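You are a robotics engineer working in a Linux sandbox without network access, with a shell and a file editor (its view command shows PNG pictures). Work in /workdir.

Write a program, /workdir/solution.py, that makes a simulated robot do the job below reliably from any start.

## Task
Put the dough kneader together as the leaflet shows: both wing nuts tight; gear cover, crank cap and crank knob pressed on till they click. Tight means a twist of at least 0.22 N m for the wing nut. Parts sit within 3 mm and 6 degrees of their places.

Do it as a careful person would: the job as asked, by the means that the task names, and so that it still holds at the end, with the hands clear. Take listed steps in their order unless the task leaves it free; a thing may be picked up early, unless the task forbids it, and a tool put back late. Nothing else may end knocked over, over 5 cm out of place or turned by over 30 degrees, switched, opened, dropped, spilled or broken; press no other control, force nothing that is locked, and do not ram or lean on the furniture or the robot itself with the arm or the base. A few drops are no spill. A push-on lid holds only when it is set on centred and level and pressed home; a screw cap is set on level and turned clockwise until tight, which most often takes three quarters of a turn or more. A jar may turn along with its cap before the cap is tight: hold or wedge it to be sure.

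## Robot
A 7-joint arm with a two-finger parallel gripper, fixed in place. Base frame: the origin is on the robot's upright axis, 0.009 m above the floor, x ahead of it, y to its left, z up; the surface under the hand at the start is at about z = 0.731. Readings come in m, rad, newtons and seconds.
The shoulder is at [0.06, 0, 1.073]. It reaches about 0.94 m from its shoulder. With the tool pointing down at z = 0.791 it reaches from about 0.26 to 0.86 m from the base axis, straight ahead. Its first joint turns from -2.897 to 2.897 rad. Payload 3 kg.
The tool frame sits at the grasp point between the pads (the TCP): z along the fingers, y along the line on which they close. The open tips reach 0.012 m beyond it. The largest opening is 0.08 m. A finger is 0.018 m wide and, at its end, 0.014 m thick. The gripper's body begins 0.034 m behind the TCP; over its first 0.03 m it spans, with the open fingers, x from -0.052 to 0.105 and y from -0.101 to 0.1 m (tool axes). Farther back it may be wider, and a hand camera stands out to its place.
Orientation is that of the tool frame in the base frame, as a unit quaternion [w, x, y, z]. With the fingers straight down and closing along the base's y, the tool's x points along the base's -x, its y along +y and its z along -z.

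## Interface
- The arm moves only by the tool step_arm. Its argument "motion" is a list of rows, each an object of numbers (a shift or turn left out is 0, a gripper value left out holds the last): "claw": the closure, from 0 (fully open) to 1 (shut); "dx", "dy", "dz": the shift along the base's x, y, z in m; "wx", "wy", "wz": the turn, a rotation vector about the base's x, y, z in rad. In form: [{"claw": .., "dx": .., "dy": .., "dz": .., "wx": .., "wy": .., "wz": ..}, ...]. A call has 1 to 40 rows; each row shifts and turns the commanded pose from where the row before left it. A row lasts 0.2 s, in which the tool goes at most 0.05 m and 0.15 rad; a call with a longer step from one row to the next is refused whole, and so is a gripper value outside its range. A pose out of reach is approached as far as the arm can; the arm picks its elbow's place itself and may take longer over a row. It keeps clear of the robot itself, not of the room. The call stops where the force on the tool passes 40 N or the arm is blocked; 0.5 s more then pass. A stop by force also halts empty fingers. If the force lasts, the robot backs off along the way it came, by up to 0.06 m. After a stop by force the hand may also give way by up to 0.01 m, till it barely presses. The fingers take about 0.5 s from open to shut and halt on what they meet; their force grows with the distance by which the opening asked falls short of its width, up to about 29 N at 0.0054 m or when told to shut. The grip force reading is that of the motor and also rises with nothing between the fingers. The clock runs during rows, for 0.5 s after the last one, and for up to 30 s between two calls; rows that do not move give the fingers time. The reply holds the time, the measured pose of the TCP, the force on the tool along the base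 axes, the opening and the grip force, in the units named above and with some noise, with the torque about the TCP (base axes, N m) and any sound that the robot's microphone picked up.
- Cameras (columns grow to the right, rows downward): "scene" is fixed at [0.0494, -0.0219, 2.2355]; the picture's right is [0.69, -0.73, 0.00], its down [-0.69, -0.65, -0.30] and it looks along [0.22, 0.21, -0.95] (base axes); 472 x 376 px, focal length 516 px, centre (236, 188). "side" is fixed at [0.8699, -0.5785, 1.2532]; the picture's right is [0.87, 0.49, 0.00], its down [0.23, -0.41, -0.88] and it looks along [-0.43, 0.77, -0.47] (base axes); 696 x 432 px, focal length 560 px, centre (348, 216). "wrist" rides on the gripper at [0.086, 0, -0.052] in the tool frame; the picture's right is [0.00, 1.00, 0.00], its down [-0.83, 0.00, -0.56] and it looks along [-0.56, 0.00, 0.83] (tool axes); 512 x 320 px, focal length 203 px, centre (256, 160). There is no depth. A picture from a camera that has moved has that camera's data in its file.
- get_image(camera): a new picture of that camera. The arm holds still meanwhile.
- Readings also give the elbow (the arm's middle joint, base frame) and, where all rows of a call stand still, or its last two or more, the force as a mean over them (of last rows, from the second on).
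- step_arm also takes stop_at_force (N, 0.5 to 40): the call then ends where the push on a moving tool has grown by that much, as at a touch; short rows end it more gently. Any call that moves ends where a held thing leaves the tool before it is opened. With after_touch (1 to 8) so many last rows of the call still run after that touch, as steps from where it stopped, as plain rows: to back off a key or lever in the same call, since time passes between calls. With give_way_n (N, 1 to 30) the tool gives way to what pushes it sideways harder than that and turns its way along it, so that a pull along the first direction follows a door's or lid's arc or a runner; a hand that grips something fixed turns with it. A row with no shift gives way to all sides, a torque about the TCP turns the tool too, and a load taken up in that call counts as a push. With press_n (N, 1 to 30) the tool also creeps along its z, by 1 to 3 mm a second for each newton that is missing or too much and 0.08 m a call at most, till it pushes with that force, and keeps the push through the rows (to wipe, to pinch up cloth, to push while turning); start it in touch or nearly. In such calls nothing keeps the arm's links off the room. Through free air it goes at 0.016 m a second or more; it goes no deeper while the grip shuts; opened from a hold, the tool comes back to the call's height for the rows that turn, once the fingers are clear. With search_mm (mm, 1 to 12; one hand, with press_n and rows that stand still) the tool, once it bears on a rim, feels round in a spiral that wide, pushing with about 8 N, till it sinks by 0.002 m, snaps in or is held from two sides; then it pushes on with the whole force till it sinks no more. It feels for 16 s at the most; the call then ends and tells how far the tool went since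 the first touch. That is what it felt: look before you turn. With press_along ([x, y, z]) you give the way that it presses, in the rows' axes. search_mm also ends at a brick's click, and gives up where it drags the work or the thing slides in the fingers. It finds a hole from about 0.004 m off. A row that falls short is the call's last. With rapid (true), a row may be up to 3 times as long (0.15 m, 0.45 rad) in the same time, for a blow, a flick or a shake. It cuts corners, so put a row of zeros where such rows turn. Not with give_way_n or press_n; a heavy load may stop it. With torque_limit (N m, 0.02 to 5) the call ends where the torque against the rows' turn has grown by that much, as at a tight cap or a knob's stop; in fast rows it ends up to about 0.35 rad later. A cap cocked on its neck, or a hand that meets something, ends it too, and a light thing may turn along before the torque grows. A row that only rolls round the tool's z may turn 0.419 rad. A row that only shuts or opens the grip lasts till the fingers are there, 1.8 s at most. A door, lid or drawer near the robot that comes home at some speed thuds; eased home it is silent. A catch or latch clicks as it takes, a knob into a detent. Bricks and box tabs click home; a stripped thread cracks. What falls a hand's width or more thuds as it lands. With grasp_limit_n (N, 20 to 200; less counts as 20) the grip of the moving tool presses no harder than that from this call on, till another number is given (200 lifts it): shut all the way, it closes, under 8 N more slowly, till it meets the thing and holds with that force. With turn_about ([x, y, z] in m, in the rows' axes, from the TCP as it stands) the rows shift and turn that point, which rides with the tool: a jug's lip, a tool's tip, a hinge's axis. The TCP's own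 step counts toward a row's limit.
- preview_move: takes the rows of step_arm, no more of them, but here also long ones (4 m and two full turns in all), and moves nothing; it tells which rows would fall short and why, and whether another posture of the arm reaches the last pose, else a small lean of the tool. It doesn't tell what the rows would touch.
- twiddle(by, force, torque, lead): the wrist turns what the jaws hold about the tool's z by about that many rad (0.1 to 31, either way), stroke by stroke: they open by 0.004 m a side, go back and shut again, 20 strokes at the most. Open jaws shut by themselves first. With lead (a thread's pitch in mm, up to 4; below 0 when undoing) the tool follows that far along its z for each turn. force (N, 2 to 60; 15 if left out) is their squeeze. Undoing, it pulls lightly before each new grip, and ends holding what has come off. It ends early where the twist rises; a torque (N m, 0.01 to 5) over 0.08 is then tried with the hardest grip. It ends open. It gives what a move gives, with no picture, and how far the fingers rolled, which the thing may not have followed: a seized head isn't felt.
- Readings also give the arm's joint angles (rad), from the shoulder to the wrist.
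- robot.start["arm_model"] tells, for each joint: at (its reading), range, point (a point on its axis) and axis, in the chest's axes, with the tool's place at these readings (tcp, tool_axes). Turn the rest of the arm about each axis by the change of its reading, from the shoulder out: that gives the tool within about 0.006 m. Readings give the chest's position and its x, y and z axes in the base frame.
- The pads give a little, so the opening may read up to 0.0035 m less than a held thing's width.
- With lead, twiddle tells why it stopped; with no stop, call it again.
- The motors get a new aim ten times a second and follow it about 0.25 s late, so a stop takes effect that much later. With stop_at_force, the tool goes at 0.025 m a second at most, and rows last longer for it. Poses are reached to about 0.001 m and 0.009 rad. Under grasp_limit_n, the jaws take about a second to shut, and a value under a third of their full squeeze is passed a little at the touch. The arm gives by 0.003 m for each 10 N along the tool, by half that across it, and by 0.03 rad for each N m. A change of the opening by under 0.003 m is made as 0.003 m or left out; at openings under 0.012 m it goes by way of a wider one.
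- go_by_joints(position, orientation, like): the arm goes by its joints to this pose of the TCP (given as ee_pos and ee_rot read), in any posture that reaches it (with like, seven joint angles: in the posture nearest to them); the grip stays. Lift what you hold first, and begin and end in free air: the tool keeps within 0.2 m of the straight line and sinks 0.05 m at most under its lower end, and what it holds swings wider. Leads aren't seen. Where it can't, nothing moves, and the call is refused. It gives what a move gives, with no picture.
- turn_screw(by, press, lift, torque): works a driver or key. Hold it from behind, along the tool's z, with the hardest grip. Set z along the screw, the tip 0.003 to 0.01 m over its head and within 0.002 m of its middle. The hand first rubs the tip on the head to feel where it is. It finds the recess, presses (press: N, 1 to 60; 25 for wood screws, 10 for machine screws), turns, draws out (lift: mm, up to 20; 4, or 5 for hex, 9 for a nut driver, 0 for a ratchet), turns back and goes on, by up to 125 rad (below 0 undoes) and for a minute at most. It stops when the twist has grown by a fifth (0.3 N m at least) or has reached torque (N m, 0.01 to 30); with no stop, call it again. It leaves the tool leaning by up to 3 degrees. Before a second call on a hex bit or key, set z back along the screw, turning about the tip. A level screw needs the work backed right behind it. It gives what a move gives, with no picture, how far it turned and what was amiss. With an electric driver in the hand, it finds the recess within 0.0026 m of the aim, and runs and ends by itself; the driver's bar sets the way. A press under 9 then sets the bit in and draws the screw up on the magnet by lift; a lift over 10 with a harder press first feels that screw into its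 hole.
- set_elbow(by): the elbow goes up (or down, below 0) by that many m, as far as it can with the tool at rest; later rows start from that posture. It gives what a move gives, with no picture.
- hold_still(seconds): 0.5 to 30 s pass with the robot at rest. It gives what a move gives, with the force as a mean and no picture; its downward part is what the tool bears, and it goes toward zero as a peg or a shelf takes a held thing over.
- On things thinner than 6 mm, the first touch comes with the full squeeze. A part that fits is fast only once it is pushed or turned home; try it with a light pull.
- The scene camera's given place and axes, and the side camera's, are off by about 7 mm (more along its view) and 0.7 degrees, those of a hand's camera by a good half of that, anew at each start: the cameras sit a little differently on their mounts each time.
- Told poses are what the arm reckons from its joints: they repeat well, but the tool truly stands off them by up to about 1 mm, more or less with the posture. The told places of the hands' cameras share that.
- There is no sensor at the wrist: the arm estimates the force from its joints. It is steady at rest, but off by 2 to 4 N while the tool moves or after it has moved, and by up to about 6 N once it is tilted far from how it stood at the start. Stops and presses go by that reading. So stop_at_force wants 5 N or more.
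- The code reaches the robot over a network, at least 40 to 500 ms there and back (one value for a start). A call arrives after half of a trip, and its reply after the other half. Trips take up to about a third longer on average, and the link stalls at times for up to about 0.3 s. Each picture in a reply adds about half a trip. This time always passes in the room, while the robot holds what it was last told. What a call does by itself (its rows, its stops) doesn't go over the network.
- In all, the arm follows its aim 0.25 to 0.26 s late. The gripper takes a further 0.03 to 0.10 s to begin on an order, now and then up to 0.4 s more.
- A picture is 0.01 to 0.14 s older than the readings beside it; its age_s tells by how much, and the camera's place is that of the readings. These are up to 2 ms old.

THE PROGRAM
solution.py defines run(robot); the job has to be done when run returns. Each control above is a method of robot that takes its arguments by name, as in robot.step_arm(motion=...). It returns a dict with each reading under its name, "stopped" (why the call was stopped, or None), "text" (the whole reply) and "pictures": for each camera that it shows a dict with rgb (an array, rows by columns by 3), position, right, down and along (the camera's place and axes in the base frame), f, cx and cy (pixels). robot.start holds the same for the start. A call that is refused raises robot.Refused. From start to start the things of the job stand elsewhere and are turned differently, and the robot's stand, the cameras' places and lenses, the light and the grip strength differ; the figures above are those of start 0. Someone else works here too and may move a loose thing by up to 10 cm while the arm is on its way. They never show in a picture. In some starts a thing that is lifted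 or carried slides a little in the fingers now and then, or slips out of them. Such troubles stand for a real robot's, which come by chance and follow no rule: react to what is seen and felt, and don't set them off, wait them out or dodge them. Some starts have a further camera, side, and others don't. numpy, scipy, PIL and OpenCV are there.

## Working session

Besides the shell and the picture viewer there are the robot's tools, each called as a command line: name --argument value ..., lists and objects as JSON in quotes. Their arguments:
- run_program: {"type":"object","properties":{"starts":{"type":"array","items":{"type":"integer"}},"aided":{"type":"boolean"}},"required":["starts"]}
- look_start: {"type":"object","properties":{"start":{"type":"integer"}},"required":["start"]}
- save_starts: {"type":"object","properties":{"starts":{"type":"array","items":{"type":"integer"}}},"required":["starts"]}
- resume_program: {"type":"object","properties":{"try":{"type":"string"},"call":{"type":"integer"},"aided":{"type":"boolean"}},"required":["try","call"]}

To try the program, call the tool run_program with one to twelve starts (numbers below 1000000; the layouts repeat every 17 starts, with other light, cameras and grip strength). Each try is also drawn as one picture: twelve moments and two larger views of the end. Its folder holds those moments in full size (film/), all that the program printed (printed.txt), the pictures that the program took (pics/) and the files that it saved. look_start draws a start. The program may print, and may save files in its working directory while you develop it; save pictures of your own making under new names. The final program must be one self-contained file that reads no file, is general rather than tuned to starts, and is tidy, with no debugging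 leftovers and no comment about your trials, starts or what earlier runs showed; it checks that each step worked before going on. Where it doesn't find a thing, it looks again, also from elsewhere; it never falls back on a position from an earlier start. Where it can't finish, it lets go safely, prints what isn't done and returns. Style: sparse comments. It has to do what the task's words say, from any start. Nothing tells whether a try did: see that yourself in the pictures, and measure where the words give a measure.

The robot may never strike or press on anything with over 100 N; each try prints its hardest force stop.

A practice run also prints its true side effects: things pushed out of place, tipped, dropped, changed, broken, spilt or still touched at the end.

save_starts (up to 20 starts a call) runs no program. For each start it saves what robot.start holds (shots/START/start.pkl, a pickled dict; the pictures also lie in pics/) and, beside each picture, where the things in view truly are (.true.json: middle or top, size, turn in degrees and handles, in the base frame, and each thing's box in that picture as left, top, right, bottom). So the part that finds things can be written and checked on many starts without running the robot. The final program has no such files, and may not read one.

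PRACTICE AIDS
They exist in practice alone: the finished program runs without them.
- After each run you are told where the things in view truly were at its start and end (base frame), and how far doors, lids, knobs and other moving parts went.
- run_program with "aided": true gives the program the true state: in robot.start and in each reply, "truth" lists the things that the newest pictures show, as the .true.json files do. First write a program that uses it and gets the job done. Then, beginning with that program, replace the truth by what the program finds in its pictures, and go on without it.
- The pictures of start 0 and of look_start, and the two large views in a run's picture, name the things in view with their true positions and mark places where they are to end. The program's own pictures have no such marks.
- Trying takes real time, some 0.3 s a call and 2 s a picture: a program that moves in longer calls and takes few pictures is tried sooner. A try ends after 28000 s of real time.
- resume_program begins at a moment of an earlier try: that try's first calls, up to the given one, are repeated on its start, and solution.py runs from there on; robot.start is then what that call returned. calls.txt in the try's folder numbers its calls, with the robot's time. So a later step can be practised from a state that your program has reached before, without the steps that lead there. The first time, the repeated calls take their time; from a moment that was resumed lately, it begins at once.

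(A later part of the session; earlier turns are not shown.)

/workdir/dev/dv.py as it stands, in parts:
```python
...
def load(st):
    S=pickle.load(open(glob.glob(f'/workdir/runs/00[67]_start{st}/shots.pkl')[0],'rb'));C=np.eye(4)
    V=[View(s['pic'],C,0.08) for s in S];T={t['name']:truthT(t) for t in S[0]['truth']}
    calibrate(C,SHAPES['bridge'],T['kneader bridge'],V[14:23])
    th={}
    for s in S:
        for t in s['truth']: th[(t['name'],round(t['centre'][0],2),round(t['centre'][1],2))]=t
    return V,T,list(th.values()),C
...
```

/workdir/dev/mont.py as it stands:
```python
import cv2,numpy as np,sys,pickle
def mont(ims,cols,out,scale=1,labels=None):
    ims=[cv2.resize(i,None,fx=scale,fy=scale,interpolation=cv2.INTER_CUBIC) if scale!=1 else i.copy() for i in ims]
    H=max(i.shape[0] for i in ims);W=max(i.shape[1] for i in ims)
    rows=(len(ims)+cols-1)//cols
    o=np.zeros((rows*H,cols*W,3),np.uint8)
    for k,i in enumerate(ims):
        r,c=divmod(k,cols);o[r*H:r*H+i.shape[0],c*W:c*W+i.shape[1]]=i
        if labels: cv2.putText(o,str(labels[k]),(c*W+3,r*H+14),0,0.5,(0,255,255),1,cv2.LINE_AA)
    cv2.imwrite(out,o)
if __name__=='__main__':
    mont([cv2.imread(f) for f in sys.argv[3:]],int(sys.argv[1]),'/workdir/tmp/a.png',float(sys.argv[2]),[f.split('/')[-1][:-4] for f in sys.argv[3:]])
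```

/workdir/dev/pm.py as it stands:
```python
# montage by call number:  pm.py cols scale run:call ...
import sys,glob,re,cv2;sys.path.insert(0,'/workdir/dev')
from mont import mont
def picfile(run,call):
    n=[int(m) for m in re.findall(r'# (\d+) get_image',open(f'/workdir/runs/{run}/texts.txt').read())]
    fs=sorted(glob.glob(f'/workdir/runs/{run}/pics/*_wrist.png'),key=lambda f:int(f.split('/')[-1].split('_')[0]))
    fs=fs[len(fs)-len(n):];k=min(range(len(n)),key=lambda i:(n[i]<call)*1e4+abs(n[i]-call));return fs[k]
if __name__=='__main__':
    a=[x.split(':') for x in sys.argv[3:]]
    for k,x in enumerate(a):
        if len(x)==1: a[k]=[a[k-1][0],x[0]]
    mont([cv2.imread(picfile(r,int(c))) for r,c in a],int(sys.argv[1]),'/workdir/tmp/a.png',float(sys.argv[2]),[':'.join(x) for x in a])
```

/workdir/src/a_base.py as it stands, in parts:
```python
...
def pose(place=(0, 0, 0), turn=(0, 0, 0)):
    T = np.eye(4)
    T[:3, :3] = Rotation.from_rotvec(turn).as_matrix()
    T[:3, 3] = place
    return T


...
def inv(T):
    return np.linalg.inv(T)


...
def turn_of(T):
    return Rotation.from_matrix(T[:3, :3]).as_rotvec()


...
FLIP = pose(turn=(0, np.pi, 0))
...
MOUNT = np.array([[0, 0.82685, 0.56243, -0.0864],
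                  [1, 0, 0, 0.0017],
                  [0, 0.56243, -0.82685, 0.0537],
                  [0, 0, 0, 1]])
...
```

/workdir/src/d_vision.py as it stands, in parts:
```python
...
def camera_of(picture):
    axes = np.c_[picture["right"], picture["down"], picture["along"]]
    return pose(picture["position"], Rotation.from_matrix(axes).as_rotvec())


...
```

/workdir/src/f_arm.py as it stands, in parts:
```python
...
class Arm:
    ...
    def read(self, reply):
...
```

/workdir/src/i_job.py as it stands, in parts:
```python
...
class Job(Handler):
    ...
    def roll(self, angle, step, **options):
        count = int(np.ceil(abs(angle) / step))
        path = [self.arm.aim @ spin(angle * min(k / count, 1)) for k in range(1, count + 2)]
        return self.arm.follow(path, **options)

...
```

```bash
cd /workdir && sed -n 1,120p src/d_vision.py && cat src/g_bench.py
```

```text
# ---------------------------------------------------------------- pictures and fitting

SLOPE_UNIT = np.float32(1 / 32)


def box_corners(low, high):
    return np.array([(x, y, z) for x in (low[0], high[0]) for y in (low[1], high[1]) for z in (low[2], high[2])])


def finger_boxes(opening):
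    """Boxes (hand frame) round the pads and fingers."""
    half = opening / 2 / MM
    one = [((-9.5, half - 0.5, -12), (9.5, half + 14.5, 9)), ((-10.5, half + 2, 9), (10.5, half + 21, 20)),
           ((-11, half, 20), (11, half + 27, 45))]
    other = [((a[0], -b[1], a[2]), (b[0], -a[1], b[2])) for a, b in one]
    return np.array(one + other) * MM


def sample(image, uv):
    flat = uv.reshape(-1, 1, 2) if uv.ndim == 2 else uv
    values = cv2.remap(image, flat.astype(np.float32), None, cv2.INTER_LINEAR)
    return values[:, 0] if uv.ndim == 2 else values


def camera_of(picture):
    axes = np.c_[picture["right"], picture["down"], picture["along"]]
    return pose(picture["position"], Rotation.from_matrix(axes).as_rotvec())


class View:
    """A picture with its camera; correction is shared by all pictures of one camera."""

    def __init__(self, picture, correction, opening=None, mount=MOUNT):
        self.told = camera_of(picture)
        self.hand = self.told @ inv(mount)
        self.correction, self.cast, self.f = correction, (0, 0), picture["f"]
        self.centre = vec(picture["cx"], picture["cy"]) - 0.5
        self.rgb = np.ascontiguousarray(picture["rgb"], np.uint8)
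        self.free = np.zeros(self.rgb.shape[:2], np.uint8)
        self.free[3:-3, 3:-3] = 255
        self.covers, self.tints, self._shadows = [], {}, {}
        r, g, b = cv2.split(self.rgb.astype(np.float32))
        image = cv2.GaussianBlur(cv2.merge([(r + g + b) / 3, (r - g) * 0.7, ((r + g) / 2 - b) * 0.6]), (0, 0), 0.6)
        self.slopes = [cv2.Scharr(image, cv2.CV_32F, 1 - k, k).astype(np.int16) for k in (0, 1)]
        if opening is not None:
            self.free[-14:] = 0
            for low, high in finger_boxes(opening):
                uv = self.project(apply(self.hand, box_corners(low - 0.7 * MM, high + 0.7 * MM)))
                cv2.fillConvexPoly(self.free, cv2.convexHull(np.round(uv).astype(np.int32)), 0)

    @property
    def camera(self):
        return self.told @ self.correction

    def with_fingers(self):
        view = copy.copy(self)
        view.free = np.full_like(self.free, 255)
        return view

    def unexplained(self):
        """The free pixels that show no known thing."""
        mask = self.free.copy()
        for shape, T in self.covers:
            if T.tobytes() not in self._shadows:
                self._shadows[T.tobytes()] = np.flatnonzero(cv2.dilate(silhouette(self, [(shape, T)]), np.ones((3, 3))))
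            mask.flat[self._shadows[T.tobytes()]] = 0
        return mask

    def project(self, points):
        local = apply(inv(self.camera), points)
        return local[..., :2] / np.maximum(local[..., 2:], 0.005) * self.f + self.centre


class Outline:
    """The edges of a shape that one view shows."""
    WEAK = 2.5

    def __init__(self, shape, T, view, most=2000):
        self.view = view
        eye = view.camera[:3, 3]
        points, tangents = shape.edges(apply(inv(T), eye), most)
        world = apply(T, points)
        keep = sample(view.free, view.project(world)) == 255 if len(points) else np.zeros(0, bool)
        for other, place in view.covers:
            if keep.any():
                keep[keep] = ~other.hides(apply(inv(place), world[keep]), apply(inv(place), eye))
        self.points, self.tangents, self.share = points[keep], tangents[keep], keep.sum() / max(len(keep), 1)

    def draw(self, T):
        uv = self.view.project(apply(T, self.points))
        way = self.view.project(apply(T, self.points + self.tangents * 1e-4)) - uv
        length = norm(way)
        return uv, unit(way)[:, ::-1] * (1, -1), length / max(length.max(), 1e-9)

    def strength(self, uv, normals):
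        """Gradient across the edge, and from 0 to 1 how much it looks like one."""
        gx, gy = (sample(slope, uv) * SLOPE_UNIT for slope in self.view.slopes)
        nx, ny = normals[..., :1].astype(np.float32), normals[..., 1:].astype(np.float32)
        across, along = ((gx * nx + gy * ny) ** 2).sum(-1), ((gy * nx - gx * ny) ** 2).sum(-1)
        return np.sqrt(across), across / (across + 4 * along + self.WEAK ** 2)

    def support(self, T, aside):
        uv, normals, weight = self.draw(T)
        return (self.strength(uv + aside, normals)[1] * weight).sum(), weight.sum()

    def search(self, T, reach):
        self.uv, self.normals, self.weight = self.draw(T)
        steps = np.arange(-np.ceil(reach) - 1, np.ceil(reach) + 1.5)
        slope, quality = self.strength(self.uv[:, None] + steps[:, None] * self.normals[:, None], self.normals[:, None])
        before, here, after = slope[:, :-2], slope[:, 1:-1], slope[:, 2:]
        peak = (here > before) & (here >= after)
        self.offsets = steps[1:-1] + peak * 0.5 * (after - before) / np.maximum(2 * here - before - after, 1e-6)
        self.quality = quality[:, 1:-1] * peak

    def pull(self, T, sigma):
        """Jacobians for the shape's and the camera's twist, residuals and weights."""
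        relative = inv(self.view.camera) @ T
        local = apply(relative, self.points)
        flat = local[:, :2] / local[:, 2:]
        moved = ((flat * self.view.f + self.view.centre - self.uv) * self.normals).sum(1)


# ---------------------------------------------------------------- finding the things

SURE, LIKELY = 0.88, 0.72
SURVEY = ((0, .1), (-.2, .12), (-.42, .1), (-.48, -.1), (-.3, -.16), (-.12, -.16), (.06, -.16), (.24, -.16),
          (.45, -.15), (.52, .04), (.32, 0), (.16, .02), (.22, .27), (.42, .25))


class Thing:
    def __init__(self, kind):
        self.kind, self.T, self.merit = kind, None, 0
        self.fitted = self.fallen = False
        self.leads, self.not_at, self.misses, self.set_downs = [], [], [], 0

    @property
    def middle(self):
        return apply(self.T, self.kind.middle)

    @property
    def cloud(self):
        return apply(self.T, self.kind.shape.cloud)

    @property
    def top(self):
        return vec(*self.middle[:2], self.cloud[:, 2].max())


def overview(place, height=0.3):
    r = radius(place)
    out = r - np.clip(r - 0.05, 0.25, 0.61)
    return viewing(place, bearing(place), np.arctan2(out, height) - 0.597, np.hypot(out, height))


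def thinned(points):
    points = points[np.argsort(-points[:, 2])]
    cells = np.floor(points / (3 * MM, 3 * MM, 8 * MM)) @ (1e7, 1e3, 1)
    return points[np.unique(cells, return_index=True)[1]]


class Bench:
    """Knows where the things are and moves the hand between them."""

    def __init__(self, robot):
        self.arm = Arm(robot)
        self.things = [Thing(kind) for kind in KINDS.values()
                       for _ in range(2 if kind.name in ("sleeve", "nut", "washer") else 1)]
        self.base, self.held = self.things[0], None
        self.hold = self.pinch = np.eye(4)
        self.felt, self.props, self.doubted = np.zeros((0, 3)), [], np.zeros(3)
        self.table = self.stations = self.ground = None

    def part(self, name, fitted=True):
        return next((thing for thing in self.things
                     if thing.kind.name == name and (thing.fitted == fitted or thing is self.base)), None)

    def lying(self, *but):
        return [thing for thing in self.things if thing.T is not None and thing is not self.held and thing not in but]

    def obstacles(self, *but):
        clouds = [thing.cloud for thing in self.lying(*but)]
        return thinned(np.vstack([self.felt, self.ground.fence] + self.props + clouds))

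    def skyline(self):
        return max(thing.top[2] for thing in self.lying())

    def seeing(self, views, *things):
        """The views, told what may hide these things in them."""
        for view in views:
            view.covers = [(other.kind.shape, other.T) for other in self.lying(*things)]
            if self.held and self.held not in things:
                view.covers.append((self.held.kind.shape, view.hand @ self.hold))
        return views

    def bulk(self, opening=None):
        """Boxes round the hand and what it holds."""
        boxes = np.r_[hand_boxes(self.arm.width), finger_boxes(opening or self.arm.width)]
        if self.held:
            load = apply(self.hold, self.held.kind.shape.cloud)
            boxes = np.r_[boxes, [(load.min(0), load.max(0))]]
        return boxes

    def mind_forearm(self, points, T):
        """Makes sure that the forearm will be clear when the hand goes on to T."""
        if T[2, 2] < 0.9 or Forearm(T, self.arm.elbow).room(points, self.table) < 0.015:
            self.arm.raise_elbow()
        log('   forearm %.0f' % (1000 * Forearm(T, self.arm.elbow).room(points, self.table))) if Forearm(T, self.arm.elbow).room(points, self.table) < 0.03 else 0
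        if Forearm(T, self.arm.elbow).room(points, self.table) < 4 * MM:
            raise Trouble("the forearm has no room")

    def travel(self, T, opening=None, detour=True):
        """Goes up as far as need be, across and down to T; by touch where the way down is tight."""
        arm, points, boxes = self.arm, self.obstacles(), self.bulk(opening)

        def clear(hand, margin=4 * MM):
            return (room(points, hand, boxes) > margin and lowest(hand, BODY) > self.table + 0.06
                    and min(room(points, hand, BODY), leeway(points, hand, self.table + 0.04)) > 0.015)

        far = norm((T - arm.aim)[:2, 3]) > 0.12
        floor = 0.02 + (self.skyline() if far else self.table)
        for top in max(arm.aim[2, 3], T[2, 3]) + np.arange(0, 0.4, 0.01):
            ends = reachable(at_level(arm.aim, top)), reachable(at_level(T, top))
            if (min(lowest(end, boxes) for end in ends) > floor
                    and all(clear(hand, 0.015) for hand in swing(*ends, 0.025, 0.2))):
                break
        stride, turn = (0.035, 0.13) if self.held else (0.06, 0.3)
        low = [ends[1], *itertools.takewhile(clear, straight(ends[1], T, 0.01))][-1]
        near = reachable(at_level(T, min(top, low[2, 3] + 0.04)))
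        path = straight(arm.aim, ends[0], 0.03) + [ends[0]] + swing(*ends, stride, turn) + [ends[1]]
        path += straight(ends[1], near, 0.025) + straight(near, low, 0.01) + [low] * 2
        done = arm.follow(list(map(reachable, path)), opening, rapid=not self.held)
        if not done and detour and "robot's body" in arm.text:
            return self.go_round(T, opening)
        if done:
            self.mind_forearm(points, T)
        if done and not alike(low, T, 1 * MM, 0.01):
            log('   tight', show(inv(T) @ low))
            done = arm.line(T, 4 * MM, stop_at_force=12)
        log('   travel stopped', extra(arm), show(inv(T) @ arm.hand), arm.joints) if not done else 0
        if not done and not alike(arm.hand, T, 0.01, 0.05):
            raise Trouble("the arm was stopped on its way")
        arm.trust(0.3)

    def go_aloft(self):
        """Takes the hand to where the arm can change its posture."""
        way, level = bearing(self.base.middle), self.table + 0.31 - lowest(np.eye(4), self.bulk())
        self.travel(at_level(standing(SHOULDER + 0.59 * heading(way), way), level), detour=False)

    def go_round(self, T, opening):
        """Where the robot's own stand is in the way, comes in from above in another posture."""
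        log('   go round', extra(self.arm), self.arm.joints)
        self.go_aloft()
        self.arm.sweep(reachable(at_level(T, self.arm.aim[2, 3])))
        log('   went round', extra(self.arm), self.arm.joints)
        self.travel(T, opening, detour=False)

    def look_from(self, T):
        """A picture from well above the things."""
        self.arm.follow(swing(self.arm.aim, T, 0.08, 0.33) + [T] * 3, 0.08, rapid=True)
        self.arm.raise_elbow()
        return self.arm.look()

    def circle(self, place):
        """Close pictures from three sides of a place."""
        arm, points, views = self.arm, self.obstacles(), []
        if abs(arm.joints[2]) > 1.6 and not self.held:
            self.go_aloft()
            log('  untwist', arm.joints)
            arm.untwist()
            log('  untwisted', arm.joints, extra(arm))
        opening = None if self.held else 0.08
        rolls = (-1.2, 0, 1.2) if radius(place) > 0.81 else (-1.3, 0.8, 2.9)
        for roll in rolls[::1 if roll_of(arm.aim) < rolls[1] else -1]:
            for rise in np.arange(0.04, 0.3, 0.01):
                hand = reachable(standing(place + UP * rise, bearing(place) + roll))
                if (room(points, hand, self.bulk(opening)) > 0.02 and hand[2, 3] > self.table + 0.07
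                        and leeway(points, hand, self.table) > 0.02):
                    break
            self.travel(hand, opening)
            views.append(arm.look())
        arm.raise_elbow()
        return views

    def plausible(self, thing, T, merit):
        """Whether the thing can lie at T: on something, and not where another thing shows better."""
        cloud, middle = apply(T, thing.kind.shape.cloud[::3]), apply(T, thing.kind.middle)
        for other in self.lying(thing):
            buried = other.kind.shape.hides(apply(inv(other.T), cloud + 2 * MM * UP), apply(inv(other.T), middle + UP))
            solid = other is self.base or other.merit > SURE > merit and other.kind.name not in ("bowl", "bridge")
            if buried.mean() > (0.1 if solid else 0.9):
                return False
        highest = 0.2 if thing.fallen and norm((middle - self.base.middle)[:2]) < 0.15 else 0.026
        return -8 * MM < cloud[:, 2].min() - self.table < highest and not self.ground.at(self.ground.foreign, middle)

    def places(self, thing, views, rest):
        """Where the thing's tint shows: on the table, the base or, after a fall, the bridge."""
        grids, bridge = [self.ground.grid], self.part("bridge")
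        if thing.fallen:
            grids += [level_grid(self.base.T @ shift(z=z * MM), (-0.15, 0.15), (-half, half), Ground.CELL)
                      for z, half in [(DECK, 0.09)] + [(BRIDGE_TOP, 0.04)] * bool(bridge)]
        places, merits = map(np.concatenate, zip(*[likely_places(thing.kind, views, grid, rest) for grid in grids]))
        return [place for place in places[np.argsort(-merits)] if not self.ground.at(self.ground.foreign, place)
                and all(norm((place - other)[:2]) > 0.02 for other in thing.not_at)]

    def search(self, thing, views):
        """The poses in which the views may show the thing, with their merits, best first."""
        kind, leads = thing.kind, []
        self.seeing(views, thing)
        for rests, tries in ((kind.rests[:1], 30), (kind.rests[1:], 5)):
            for place in self.places(thing, views, rests[0])[:tries] if rests else []:
                if leads and leads[0][1] > SURE:
                    break
                T, merit = max((identify(kind, place, views, rest) for rest in rests), key=second)
                if merit > 0.5 and self.plausible(thing, T, merit):
                    leads = sorted(leads + [(T, merit)], key=second, reverse=True)
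        return leads[:3]

    def look_over(self, places):
        """Pictures from above of these places on the table."""
        height = max(0.3, self.skyline() - self.table + 0.15)
        self.arm.line(reachable(at_level(self.arm.aim, max(self.arm.aim[2, 3], self.table + height - 0.1))), 0.03)
        return [self.look_from(overview(place, height)) for place in places]

    def survey(self):
        """Finds the base, the seat of the camera and then all the parts."""
        arm, base = self.arm, self.base
        views = [View(picture, np.eye(4)) for name, picture in arm.robot.start["pictures"].items() if name != "wrist"]
        views.append(arm.look())
        grid = level_grid(shift(z=0.74), (-0.3, 0.95), (-0.9, 0.9), 0.01)
        for place in likely_places(base.kind, views, grid)[0][:3]:
            views = [self.look_from(viewing(place, bearing(place) + roll, lean, 0.36))
                     for roll, lean in ((-1.5, -0.1), (0, -0.2), (1.5, -0.1), (3, -0.3))]
            place = [*likely_places(base.kind, views, grid)[0], place][0]
            base.T, base.merit = identify(base.kind, place, views, np.eye(4))
            log('base', show(base.T), base.merit)
            if base.merit > 0.5:
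                break
        else:
            raise Trouble("the base is nowhere to be seen")
        facing = bearing(place) - np.pi / 2
        base.T = standing(base.T[:3, 3], facing + wrap(yaw_of(base.T) - facing, np.pi))
        self.table = base.T[2, 3]
        self.stations = apply(base.T, at_height(SURVEY, 0))
        self.take_stock(views + self.look_over(self.stations))
        for thing in self.things:
            if thing.merit < SURE:
                with contextlib.suppress(Trouble):
                    self.locate(thing)
        self.note_props()

    def note_props(self):
        """The pegs and bars on which parts stand stay behind on the boards."""
        for thing in self.lying():
            if thing.kind.name in PROPS and thing.T[2, 3] > self.table + 5 * MM and thing.T[2, 2] > 0.98:
                yaw = yaw_of(thing.T if thing.kind.period else self.base.T)
                self.props.append(apply(standing(thing.T[:3, 3], yaw), PROPS[thing.kind.name].cloud))

    def take_stock(self, views):
        base = self.base
        base.T = calibrate(self.arm.seat, base.kind.shape, base.T, views)
        self.table, self.ground = base.T[2, 3], Ground(base.T)
        for thing in self.things[1:]:
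            (thing.T, thing.merit), *thing.leads = self.search(thing, views) or [(None, 0)]
            log(thing.kind.name, thing.T is not None and show(inv(base.T) @ thing.T), '%.2f' % thing.merit)
            if thing.kind.name == "cover":
                self.ground.chart(self.seeing(views))

    def examine(self, thing, views):
        """The thing's pose and merit in close views of the place where it should be."""
        kind = thing.kind
        self.seeing(views, thing)
        T, merit = refine(kind, thing.T, views, 6)
        log('  closeup', kind.name, show(inv(thing.T) @ T), '%.2f' % merit)
        if merit < SURE or T[2, 2] < 0.99 or thing.fallen:
            place = vec(*thing.middle[:2], max(self.table, thing.cloud[:, 2].min() - 8 * MM))
            tries = [(T, merit)] + [identify(kind, place, views, rest) for rest in kind.rests]
            merit = max(tries, key=second)[1]
            T = max((T for T, own in tries if own > merit - 0.2), key=lambda T: evidence(kind, T, views))
            log('  rescan', kind.name, show(inv(self.base.T) @ T), '%.2f' % merit, np.array([m for _, m in tries]))
        T = levelled(kind, T, views)
        return keyed(kind, T, views) if kind.name in HEXES else T, merit

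    def confirm(self, thing):
        """How well close pictures show the thing about where it is thought to be."""
        for _ in range(2):
            T, merit = self.examine(thing, self.circle(thing.top))
            if merit < 0.55 or not self.plausible(thing, T, merit):
                break
            moved = norm(apply(T, thing.kind.middle) - thing.middle)
            self.move(thing, T)
            if moved < 0.015:
                return merit
        return 0

    def locate(self, thing):
        """Looks closely at a thing, and further and further round if it has gone.
        A faint sighting counts for more the longer no better one turns up."""
        rounds = [self.stations + 0.02 * k * heading(2 * k) for k in (1, 2, 3)]
        leads, thing.leads, best = thing.leads, [], (None, 0)
        if thing.T is not None:
            leads = [(thing.T, thing.merit)] * bool(thing.merit) + leads
            rounds.insert(0, at_height(thing.middle[:2] + polygon(0.09, 4, bearing(thing.middle)), self.table))
        for searches, places in enumerate([None] + rounds):
            if searches:
                leads = self.search(thing, self.look_over(places))
                log('  searched', thing.kind.name, [(show(inv(self.base.T) @ T), '%.2f' % m) for T, m in leads])
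            for T, _ in leads:
                self.move(thing, T)
                merit = self.confirm(thing)
                best = max(best, (thing.T, merit), key=second)
                if merit > LIKELY:
                    break
                thing.not_at += [thing.middle] * (searches > 1)
            if best[1] > LIKELY - 0.04 * searches:
                thing.merit = best[1]
                return self.move(thing, best[0])
        thing.not_at = []
        raise Lost(f"the {thing.kind.name} is nowhere to be seen")

    def move(self, thing, T):
        """Notes a new pose; what is fitted moves with the base, whose level shows badly under the bridge."""
        if thing is self.base:
            self.table = self.table if self.part("bridge") else T[2, 3]
            T = standing(vec(*T[:2, 3], self.table), yaw_of(thing.T) + wrap(yaw_of(T) - yaw_of(thing.T), np.pi))
            for part in self.things:
                if part.fitted:
                    part.T = T @ inv(thing.T) @ part.T
        thing.T = T
```

```bash
cd /workdir && ls; ls runs 2>/dev/null | tail -5; ls shots | head -80 | tr '\n' ' '; cat dev/harness.py; cat dev/dv.py
```

```text
__pycache__
bak
build.sh
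dev
pics
runs
shots
solution.py
src
start0
tmp
059_start159
059_start160
060_start151
060_start155
061_start151
0 1 10 102 103 104 105 106 107 108 109 11 110 111 112 113 116 117 118 12 13 14 15 16 2 3 4 5 6 7 75 8 80 82 9 93 99 

# ======== development harness
import pickle as _pk, time as _tm, re as _re, os as _os, resource as _rs
np.set_printoptions(precision=2,suppress=True,linewidth=200)
_LOG=open('log.txt','w')
def log(*a): print(*a,file=_LOG,flush=True)
def show(T): return f"{T[:3,3]*1000} yaw {np.degrees(yaw_of(T)):.1f} tilt {np.degrees(tilt_of(T)[:2]).round(1)}"
def extra(a): return ' | '.join(l for l in a.text.split('\n') if l.split(':')[0] not in ('t','ee_pos','ee_rot','ft_force','mean force','ft_torque','grip_width','grasp_force','joint angles','elbow','chest position','chest axes','stops so far') and not l.startswith('joints allow'))
class Spy:
    def __init__(s,robot,n=0): s._r=robot;s.start=robot.start if n==0 else {**robot.hold_still(seconds=0.5),'pictures':robot.get_image(camera='wrist')['pictures']};s.Refused=robot.Refused;s.n=n;s.p=0;s.f=open('texts.txt','w')
    def __getattr__(s,name):
        fn=getattr(s._r,name)
        def call(**kw):
            o=fn(**kw);s.n+=1;s.p+=name=='get_image'
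            print('#',s.n,name,{k:(len(v) if k=='motion' else v) for k,v in kw.items()},'\n',o.get('text'),file=s.f,flush=True)
            for l in o.get('text','').split('\n'):
                if 'sound' in l or 'heard' in l: log('   SOUND',s.n,l)
            return o
        return call
def save_state(b,tag):
    n=b.arm.robot.n
    d={k:v for k,v in vars(b).items() if k in ('table','stations','props')}
    _pk.dump(dict(**(dict(ground=vars(b.ground)) if tag=='survey' else {}),n=n,d=d,seat=b.arm.seat,aim=b.arm.aim,things=[{k:v for k,v in vars(t).items() if k!='kind'} for t in b.things]),open(f'state_{tag}.pkl','wb'))
    log('== state',tag,'call',n,'pic',b.arm.robot.p,'t',b.arm.reply['t'],'cpu %.0f'%_tm.process_time(),'MB',_rs.getrusage(0).ru_maxrss//1024,_tm.strftime('%H:%M:%S'))
def load_state(robot,run,tag,first=None):
    d=_pk.load(open(f'/workdir/runs/{run}/state_{tag}.pkl','rb'));b=Job(Spy(robot,d['n']));b.arm.seat[:]=d['seat'];b.arm.aim=d['aim']
    b.ground=Ground(np.eye(4));vars(b.ground).update(_pk.load(open(f'/workdir/runs/{first or run}/state_survey.pkl','rb'))['ground']);vars(b).update(d['d'])
    for t,v in zip(b.things,d['things']): vars(t).update(v)
    return b
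def steps(b,first=0,last=99):
    for k in range(first,min(last+1,len(STEPS))):
        log('STEP',k,STEPS[k].name);b.mount(*STEPS[k:k+2]);save_state(b,k)
import os;os.environ['OMP_NUM_THREADS']='1';os.environ['OPENBLAS_NUM_THREADS']='1'
import sys,glob,pickle,time;sys.path.insert(0,'/workdir/dev')
from mont import mont
for f in sorted(glob.glob('/workdir/src/*.py')): exec(compile(open(f).read(),f,'exec'))
np.set_printoptions(precision=2,suppress=True,linewidth=200)
def show(T): return f"{T[:3,3]*1000} yaw {np.degrees(yaw_of(T)):.1f} tilt {np.degrees(norm(tilt_of(T))):.1f}"
def over(shape,T,v,size=380,pad=1.15,draw=True,focus=None):
    uv=v.project(apply(T,shape.cloud if focus is None else focus));c=(uv.min(0)+uv.max(0))/2;h=max((uv.max(0)-uv.min(0)).max()/2*pad,8);k=size/2/h
    M=np.array([[-k,0,size/2+k*c[0]],[0,-k,size/2+k*c[1]]])
    im=cv2.warpAffine(v.rgb[:,:,::-1].copy(),M,(size,size),flags=cv2.INTER_CUBIC)
    if draw:
        o=Outline(shape,T,v)
        for p in v.project(apply(T,o.points)):
            q=M@[*p,1];cv2.circle(im,(int(q[0]*16),int(q[1]*16)),12,(255,0,255),-1,cv2.LINE_AA,4)
    return im
def truthT(t): return standing(vec(*t['centre'][:2],t['foot_top_z'][0]),np.radians(t['yaw']))
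STARTS=[0,1,2,3,4,5,6,7,8,9,10,11,12,13,15,16]
def load(st):
    S=pickle.load(open(glob.glob(f'/workdir/runs/00[67]_start{st}/shots.pkl')[0],'rb'));C=np.eye(4)
    V=[View(s['pic'],C,0.08) for s in S];T={t['name']:truthT(t) for t in S[0]['truth']}
    calibrate(C,SHAPES['bridge'],T['kneader bridge'],V[14:23])
    th={}
    for s in S:
        for t in s['truth']: th[(t['name'],round(t['centre'][0],2),round(t['centre'][1],2))]=t
    return V,T,list(th.values()),C
NAMES={'dough blade':'blade','post washer':'washer','steel pinion':'pinion','water dripper':'dripper','gear cover':'cover','brass bush':'bush','large gear':'gear','breaker rod':'rod','drive shaft':'shaft','pillar sleeve':'sleeve','kneader base':'base','kneader crank':'crank','kneader bowl':'bowl','kneader bridge':'bridge','wing nut':'nut','crank knob':'knob','crank cap':'cap'}
def truth_parts(th):
    out=[]
    for t in th:
        n=NAMES[t['name']];c=SHAPES[n].cloud;m=(c.min(0)+c.max(0))/2;T=truthT(t)@shift(-m[0],-m[1])
        if not any(a==n and norm(T[:3,3]-b[:3,3])<.01 for a,b,_ in out): out.append((n,T,t))
    return out
import json
cv2.setNumThreads(1)
def pic(f):
    j=json.load(open(f[:-4]+'.json'));j['rgb']=cv2.imread(f)[:,:,::-1];return j
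def pics(run): return sorted(glob.glob(f'/workdir/runs/{run}/pics/*_wrist.png'),key=lambda f:int(f.split('/')[-1].split('_')[0]))
from pm import picfile
def log(*a): print(*a)
class R0: start=dict(pictures=dict(wrist=pic('/workdir/start0/pics/000_wrist.png')),ee_pos=[.4,.2,1.05],ee_rot=[0,0,1,0],ft_force=[0,0,0],ft_torque=[0,0,0],grip_width=.08,elbow=[.06,0,2],**{'joint angles':[0]*7})
def state(run,tag,first=None):
    d=pickle.load(open(f'/workdir/runs/{run}/state_{tag}.pkl','rb'));b=Job(R0);b.arm.seat[:]=d['seat']
    vars(b).update(pickle.load(open(f'/workdir/runs/{first or run}/state_survey.pkl','rb'))['d']);vars(b).update(d['d'])
    for t,v in zip(b.things,d['things']): vars(t).update(v)
    return b
import re
def survey_views(run):
    C=np.eye(4);fs=[f for f in pics(run) if not f.endswith('/000_wrist.png')][:18];V=[View(pic(f),C,0.08) for f in fs]
    v=[float(x) for x in re.findall(r'-?\d+\.?\d*',open(f'/workdir/runs/{run}/log.txt').readline())]
    f=bearing(vec(*v[:3])/1000)-np.pi/2
    return V,calibrate(C,SHAPES['base'],standing(vec(*v[:3])/1000,f+wrap(np.radians(v[3])-f,np.pi)),V),C
def restore(d,b=None):
    b=b or Job(R0);b.arm.seat[:]=d['seat'];vars(b).update(d['d'])
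    if 'ground' in d: b.ground=Ground(np.eye(4));vars(b.ground).update(d['ground'])
    for t,v in zip(b.things,d['things']): vars(t).update(v)
    return b
def stock(st): return restore(pickle.load(open(f'/workdir/tmp/stock{st}.pkl','rb')))
def state(run,tag,first=None): return restore(pickle.load(open(f'/workdir/runs/{run}/state_{tag}.pkl','rb')),restore(pickle.load(open(f'/workdir/runs/{first or run}/state_survey.pkl','rb'))))
def rel(b,T): return show(inv(b.base.T)@T)
```

```bash
cd /workdir && cat > tmp/mnt.py <<'E'
exec(open('/workdir/dev/dv.py').read())
for f in sorted(glob.glob('/workdir/shots/*/start.pkl'),key=lambda f:int(f.split('/')[-2])):
    s=pickle.load(open(f,'rb'))
    hand=pose(s["ee_pos"], Rotation.from_quat(np.roll(s["ee_rot"], -1)).as_rotvec()) @ FLIP
    D=inv(hand@MOUNT)@camera_of(s['pictures']['wrist'])
    print(f.split('/')[-2],D[:3,3]*1000,np.degrees(turn_of(D)),s['pictures']['wrist']['f'],s['pictures']['wrist']['rgb'].shape)
E
python3 tmp/mnt.py; cat runs/059_start155/pics/000_wrist.json; head -30 runs/059_start155/calls.txt | cut -c1-200
```

```text
0 [0.2  0.03 0.14] [ 0.01  0.01 -0.05] 203.3 (320, 512, 3)
1 [ 0.13 -0.03 -0.14] [-0.13  0.02 -0.12] 203.3 (320, 512, 3)
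2 [ 0.13 -0.12  0.36] [-0.04  0.05 -0.01] 203.3 (320, 512, 3)
3 [0.28 0.16 0.14] [ 0.14 -0.06 -0.06] 203.3 (320, 512, 3)
4 [-0.06 -0.07 -0.11] [ 0.07 -0.02 -0.12] 203.3 (320, 512, 3)
5 [-0.13 -0.12 -0.36] [-0.11 -0.1   0.05] 203.3 (320, 512, 3)
6 [-0.2   0.11  0.2 ] [0.1  0.01 0.04] 203.3 (320, 512, 3)
7 [0.   0.3  0.09] [-0.03 -0.07 -0.02] 203.3 (320, 512, 3)
8 [-0.09  0.17 -0.25] [ 0.07 -0.07 -0.1 ] 203.3 (320, 512, 3)
9 [-0.23 -0.27 -0.31] [ 0.08 -0.1   0.02] 203.3 (320, 512, 3)
10 [ 0.2   0.03 -0.22] [0.01 0.07 0.09] 203.3 (320, 512, 3)
11 [ 0.1   0.11 -0.17] [0.09 0.07 0.06] 203.3 (320, 512, 3)
12 [0.   0.04 0.11] [-0.02 -0.01  0.02] 203.3 (320, 512, 3)
13 [ 0.1   0.   -0.36] [-0.03  0.02  0.01] 203.3 (320, 512, 3)
14 [-0.1  -0.02  0.19] [-0.03 -0.04 -0.09] 203.3 (320, 512, 3)
15 [-0.1  -0.02  0.19] [-0.02 -0.03 -0.06] 203.3 (320, 512, 3)
16 [-0.17  0.13 -0.03] [-0.02  0.05  0.01] 203.3 (320, 512, 3)
75 [-0.3  0.   0. ] [0.02 0.05 0.07] 203.3 (320, 512, 3)
80 [ 0.01 -0.2   0.11] [-0.06 -0.06  0.02] 203.3 (320, 512, 3)
82 [0.17 0.08 0.08] [ 0.02 -0.11  0.04] 203.3 (320, 512, 3)
93 [ 0.13  0.1  -0.14] [ 0.11  0.03 -0.  ] 203.3 (320, 512, 3)
99 [-0.    0.05  0.28] [ 0.    0.03 -0.07] 203.3 (320, 512, 3)
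102 [-0.2   0.11  0.2 ] [ 0.02 -0.02  0.02] 203.3 (320, 512, 3)
103 [ 0.   -0.22 -0.03] [-0.04  0.08 -0.03] 203.3 (320, 512, 3)
104 [-0.1  -0.06  0.08] [ 0.04 -0.    0.17] 203.3 (320, 512, 3)
105 [ 0.   -0.06  0.08] [0.06 0.06 0.07] 203.3 (320, 512, 3)
106 [-0.17  0.1  -0.14] [ 0.03 -0.06  0.02] 203.3 (320, 512, 3)
107 [0.03 0.23 0.  ] [-0.08  0.04 -0.01] 203.3 (320, 512, 3)
108 [0.3  0.03 0.14] [-0.    0.05  0.09] 203.3 (320, 512, 3)
109 [0.31 0.08 0.06] [ 0.12 -0.04 -0.06] 203.3 (320, 512, 3)
110 [0.   0.08 0.06] [-0.02  0.02  0.05] 203.3 (320, 512, 3)
111 [ 0.01  0.19 -0.11] [-0.    0.06 -0.02] 203.3 (320, 512, 3)
112 [ 0.27 -0.01  0.19] [-0.03 -0.01  0.12] 203.3 (320, 512, 3)
113 [0.   0.22 0.03] [ 0.03 -0.05 -0.05] 203.3 (320, 512, 3)
116 [-0.1  -1.33 -0.18] [-0.01 -0.03 -0.02] 203.3 (320, 512, 3)
117 [ 0.3  -0.07 -0.08] [-0.08 -0.03 -0.03] 203.3 (320, 512, 3)
118 [-0.1   0.06 -0.08] [ 0.04  0.01 -0.05] 203.3 (320, 512, 3)
{"position": [0.3463, 0.0093, 1.0844], "right": [0.001, 1.0, -0.0], "down": [0.8264, -0.0007, 0.5632], "along": [0.5632, -0.0005, -0.8264], "f": 203.3, "cx": 256.0, "cy": 160.0, "age_s": 0.018}1 0.2 s get_image
2 2.9 s step_arm
3 3.2 s get_image
4 5.8 s step_arm
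5 6.1 s get_image
6 8.6 s step_arm
7 8.9 s get_image
8 11.5 s step_arm
9 11.8 s get_image
10 15.1 s step_arm
11 18.5 s step_arm
12 18.8 s get_image
13 20.9 s step_arm
14 21.2 s get_image
15 23.3 s step_arm
16 23.6 s get_image
17 25.7 s step_arm
18 27.2 s set_elbow
19 27.5 s get_image
20 29.6 s step_arm
21 29.9 s get_image
22 32.1 s step_arm
23 32.3 s get_image
24 34.5 s step_arm
25 34.7 s get_image
26 36.8 s step_arm
27 37.1 s get_image
28 39.2 s step_arm
29 40.4 s set_elbow
30 40.7 s get_image
```

save_starts --starts '[155,1000,1001,1002,1003,1004,1005,1006,1007,1008,1009,1010,1011,1012,1013,1014,1015,1016,1017,1018]'

```text
shots/155: start.pkl, pics/000_scene.true.json, pics/000_wrist.true.json, pics/000_side.true.json
shots/1000: start.pkl, pics/000_scene.true.json, pics/000_wrist.true.json, pics/000_side.true.json
shots/1001: start.pkl, pics/000_scene.true.json, pics/000_wrist.true.json, pics/000_side.true.json
shots/1002: start.pkl, pics/000_scene.true.json, pics/000_wrist.true.json, pics/000_side.true.json
shots/1003: start.pkl, pics/000_scene.true.json, pics/000_wrist.true.json, pics/000_side.true.json
shots/1004: start.pkl, pics/000_scene.true.json, pics/000_wrist.true.json, pics/000_side.true.json
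shots/1005: start.pkl, pics/000_scene.true.json, pics/000_wrist.true.json, pics/000_side.true.json
shots/1006: start.pkl, pics/000_scene.true.json, pics/000_wrist.true.json, pics/000_side.true.json
shots/1007: start.pkl, pics/000_scene.true.json, pics/000_wrist.true.json, pics/000_side.true.json
shots/1008: start.pkl, pics/000_scene.true.json, pics/000_wrist.true.json, pics/000_side.true.json
shots/1009: start.pkl, pics/000_scene.true.json, pics/000_wrist.true.json, pics/000_side.true.json
shots/1010: start.pkl, pics/000_scene.true.json, pics/000_wrist.true.json, pics/000_side.true.json
shots/1011: start.pkl, pics/000_scene.true.json, pics/000_wrist.true.json, pics/000_side.true.json
shots/1012: start.pkl, pics/000_scene.true.json, pics/000_wrist.true.json, pics/000_side.true.json
shots/1013: start.pkl, pics/000_scene.true.json, pics/000_wrist.true.json, pics/000_side.true.json
shots/1014: start.pkl, pics/000_scene.true.json, pics/000_wrist.true.json, pics/000_side.true.json
shots/1015: start.pkl, pics/000_scene.true.json, pics/000_wrist.true.json, pics/000_side.true.json
shots/1016: start.pkl, pics/000_scene.true.json, pics/000_wrist.true.json, pics/000_side.true.json
shots/1017: start.pkl, pics/000_scene.true.json, pics/000_wrist.true.json, pics/000_side.true.json
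shots/1018: start.pkl, pics/000_scene.true.json, pics/000_wrist.true.json, pics/000_side.true.json
```

```bash
cd /workdir && python3 tmp/mnt.py | tail -22; cat shots/155/pics/000_wrist.json;  python3 - <<'E'
import pickle
s=pickle.load(open('/workdir/shots/155/start.pkl','rb'))
print({k:v for k,v in s.items() if k not in('pictures','arm_model')})
print({k:v for k,v in s['pictures']['wrist'].items() if k!='rgb'})
E
```

```text
117 [ 0.3  -0.07 -0.08] [-0.08 -0.03 -0.03] 203.3 (320, 512, 3)
118 [-0.1   0.06 -0.08] [ 0.04  0.01 -0.05] 203.3 (320, 512, 3)
155 [ 0.03 -0.29  6.46] [-0.05  0.03 -0.05] 203.3 (320, 512, 3)
1000 [ 0.05  0.19 -0.08] [0.01 0.09 0.11] 203.3 (320, 512, 3)
1001 [-0.1   0.22 -0.33] [ 0.05  0.04 -0.08] 203.3 (320, 512, 3)
1002 [ 0.3   0.17 -0.25] [-0.01  0.01 -0.05] 203.3 (320, 512, 3)
1003 [ 0.1  -0.28  0.05] [ 0.04 -0.08  0.02] 203.3 (320, 512, 3)
1004 [ 0.1   0.2  -0.11] [0.08 0.03 0.01] 203.3 (320, 512, 3)
1005 [ 0.08 -0.17  0.25] [-0.01 -0.14  0.  ] 203.3 (320, 512, 3)
1006 [ 0.    0.14 -0.03] [-0.02 -0.02  0.04] 203.3 (320, 512, 3)
1007 [0.16 0.1  0.19] [0.02 0.08 0.01] 203.3 (320, 512, 3)
1008 [ 0.17 -0.19 -0.25] [-0.01 -0.    0.  ] 203.3 (320, 512, 3)
1009 [ 0.21 -0.14  0.03] [-0.07 -0.04  0.09] 203.3 (320, 512, 3)
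1010 [-0.11  0.31 -0.28] [ 0.01 -0.03  0.07] 203.3 (320, 512, 3)
1011 [ 0.15 -0.08  0.27] [-0.1   0.04 -0.04] 203.3 (320, 512, 3)
1012 [-0.17  0.25 -0.19] [-0.03  0.06 -0.11] 203.3 (320, 512, 3)
1013 [ 0.1   0.11 -0.17] [ 0.04  0.03 -0.  ] 203.3 (320, 512, 3)
1014 [0.37 0.22 0.03] [-0.04 -0.14  0.02] 203.3 (320, 512, 3)
1015 [ 0.1  -0.3  -0.09] [ 0.12 -0.06  0.07] 203.3 (320, 512, 3)
1016 [-0.01  0.26 -0.22] [0.03 0.04 0.04] 203.3 (320, 512, 3)
1017 [ 0.07  0.25 -0.16] [ 0.02  0.01 -0.09] 203.3 (320, 512, 3)
1018 [-0.21 -0.08 -0.06] [-0.05  0.02  0.04] 203.3 (320, 512, 3)
{"position": [0.3463, 0.0093, 1.0844], "right": [0.001, 1.0, -0.0], "down": [0.8264, -0.0007, 0.5632], "along": [0.5632, -0.0005, -0.8264], "f": 203.3, "cx": 256.0, "cy": 160.0, "age_s": 0.018}{'stopped': None, 'text': 't: 0.0\nee_pos: [0.4293, 0.0074, 1.0362]\nee_rot: [0.0, 0.001, 1.0, 0.0]\nft_force: [0.0, 0.0, 0.0]\nft_torque: [0.0, 0.0, 0.0]\ngrip_width: 0.08\ngrasp_force: 0.0\njoint angles: [0.012, -0.513, 0.007, 2.676, 0.005, 0.979, 0.017]\nelbow: [-0.023, -0.0, 1.389]\nchest position: [0.0, -0.0003, 1.0731]\nchest axes: [[1.0, 0.0, 0.0], [0.0, 1.0, 0.0], [0.0, 0.0, 1.0]]', 't': 0.0, 'ee_pos': [0.4293, 0.0074, 1.0362], 'ee_rot': [0.0, 0.001, 1.0, 0.0], 'ft_force': [0.0, 0.0, 0.0], 'ft_torque': [0.0, 0.0, 0.0], 'grip_width': 0.08, 'grasp_force': 0.0, 'joint angles': [0.012, -0.513, 0.007, 2.676, 0.005, 0.979, 0.017], 'elbow': [-0.023, -0.0, 1.389], 'chest position': [0.0, -0.0003, 1.0731], 'chest axes': [[1.0, 0.0, 0.0], [0.0, 1.0, 0.0], [0.0, 0.0, 1.0]]}
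{'position': array([0.3463, 0.0093, 1.0844]), 'right': array([ 0.001,  1.   , -0.   ]), 'down': array([ 8.264e-01, -7.000e-04,  5.632e-01]), 'along': array([ 5.632e-01, -5.000e-04, -8.264e-01]), 'f': 203.3, 'cx': 256.0, 'cy': 160.0, 'age_s': 0.018}
```

```bash
cd /workdir && grep -A14 "get_image" runs/060_start155/texts.txt | head -60; ls runs | grep start116; grep -n "\.hand" src/[a-e]*.py
```

```text
# 1 get_image {'camera': 'wrist'} 
 taken
# 2 step_arm {'motion': 9, 'rapid': True} 
 t: 3.0
ee_pos: [0.3522, 0.3917, 0.9942]
ee_rot: [-0.046, 0.37, 0.928, 0.02]
ft_force: [-0.4, -0.5, 0.3]
mean force: [-0.73, 0.42, 0.43]
ft_torque: [0.04, -0.01, -0.02]
grip_width: 0.08
grasp_force: 0.2
joint angles: [0.267, -0.098, 0.635, 2.377, 0.209, 0.841, 1.517]
elbow: [0.0809, 0.057, 1.394]
joints allow a turn about the tool's z of: [0.524, -5.061]
chest position: [0.0, -0.0003, 1.0731]
--
# 3 get_image {'camera': 'wrist'} 
 taken
# 4 step_arm {'motion': 8, 'rapid': True} 
 t: 5.8
ee_pos: [0.3731, 0.2846, 1.0024]
ee_rot: [-0.094, -0.361, 0.927, -0.037]
ft_force: [-1.8, 0.1, 0.0]
mean force: [-1.5, 0.04, -0.25]
ft_torque: [-0.06, -0.07, -0.12]
grip_width: 0.08
grasp_force: 0.0
joint angles: [0.3, -0.188, 0.431, 2.417, 0.082, 1.101, -0.073]
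elbow: [0.0629, 0.0369, 1.3972]
joints allow a turn about the tool's z of: [2.618, -3.665]
chest position: [0.0, -0.0003, 1.0731]
--
# 5 get_image {'camera': 'wrist'} 
 taken
# 6 step_arm {'motion': 8, 'rapid': True} 
 t: 8.6
ee_pos: [0.478, 0.2598, 0.9943]
ee_rot: [0.021, 0.9, -0.432, 0.046]
ft_force: [-0.8, -0.4, 0.0]
mean force: [-0.58, -0.42, -0.05]
ft_torque: [0.1, 0.02, 0.25]
grip_width: 0.08
grasp_force: 0.0
joint angles: [0.309, -0.072, 0.272, 2.368, -0.112, 0.834, -1.592]
elbow: [0.107, 0.0379, 1.3941]
joints allow a turn about the tool's z of: [3.665, -1.92]
chest position: [0.0, -0.0003, 1.0731]
--
# 7 get_image {'camera': 'wrist'} 
 taken
# 8 step_arm {'motion': 8, 'rapid': True} 
 t: 11.5
ee_pos: [0.4509, 0.3534, 1.0073]
ee_rot: [-0.043, 0.945, 0.291, 0.144]
ft_force: [-1.3, 0.9, 0.3]
mean force: [-1.27, 0.99, 0.11]
ft_torque: [0.01, -0.02, -0.13]
grip_width: 0.08
grasp_force: 0.2
joint angles: [0.471, -0.093, 0.271, 2.454, -0.044, 0.478, -2.96]
043_start116
044_start116
050_start116
051_start116
src/d_vision.py:35:        self.hand = self.told @ inv(mount)
src/d_vision.py:48:                uv = self.project(apply(self.hand, box_corners(low - 0.7 * MM, high + 0.7 * MM)))
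src/d_vision.py:168:        pads = {Outline(PADS, view.hand, view.with_fingers()): view.hand for view in views if sigma <= 2}
```

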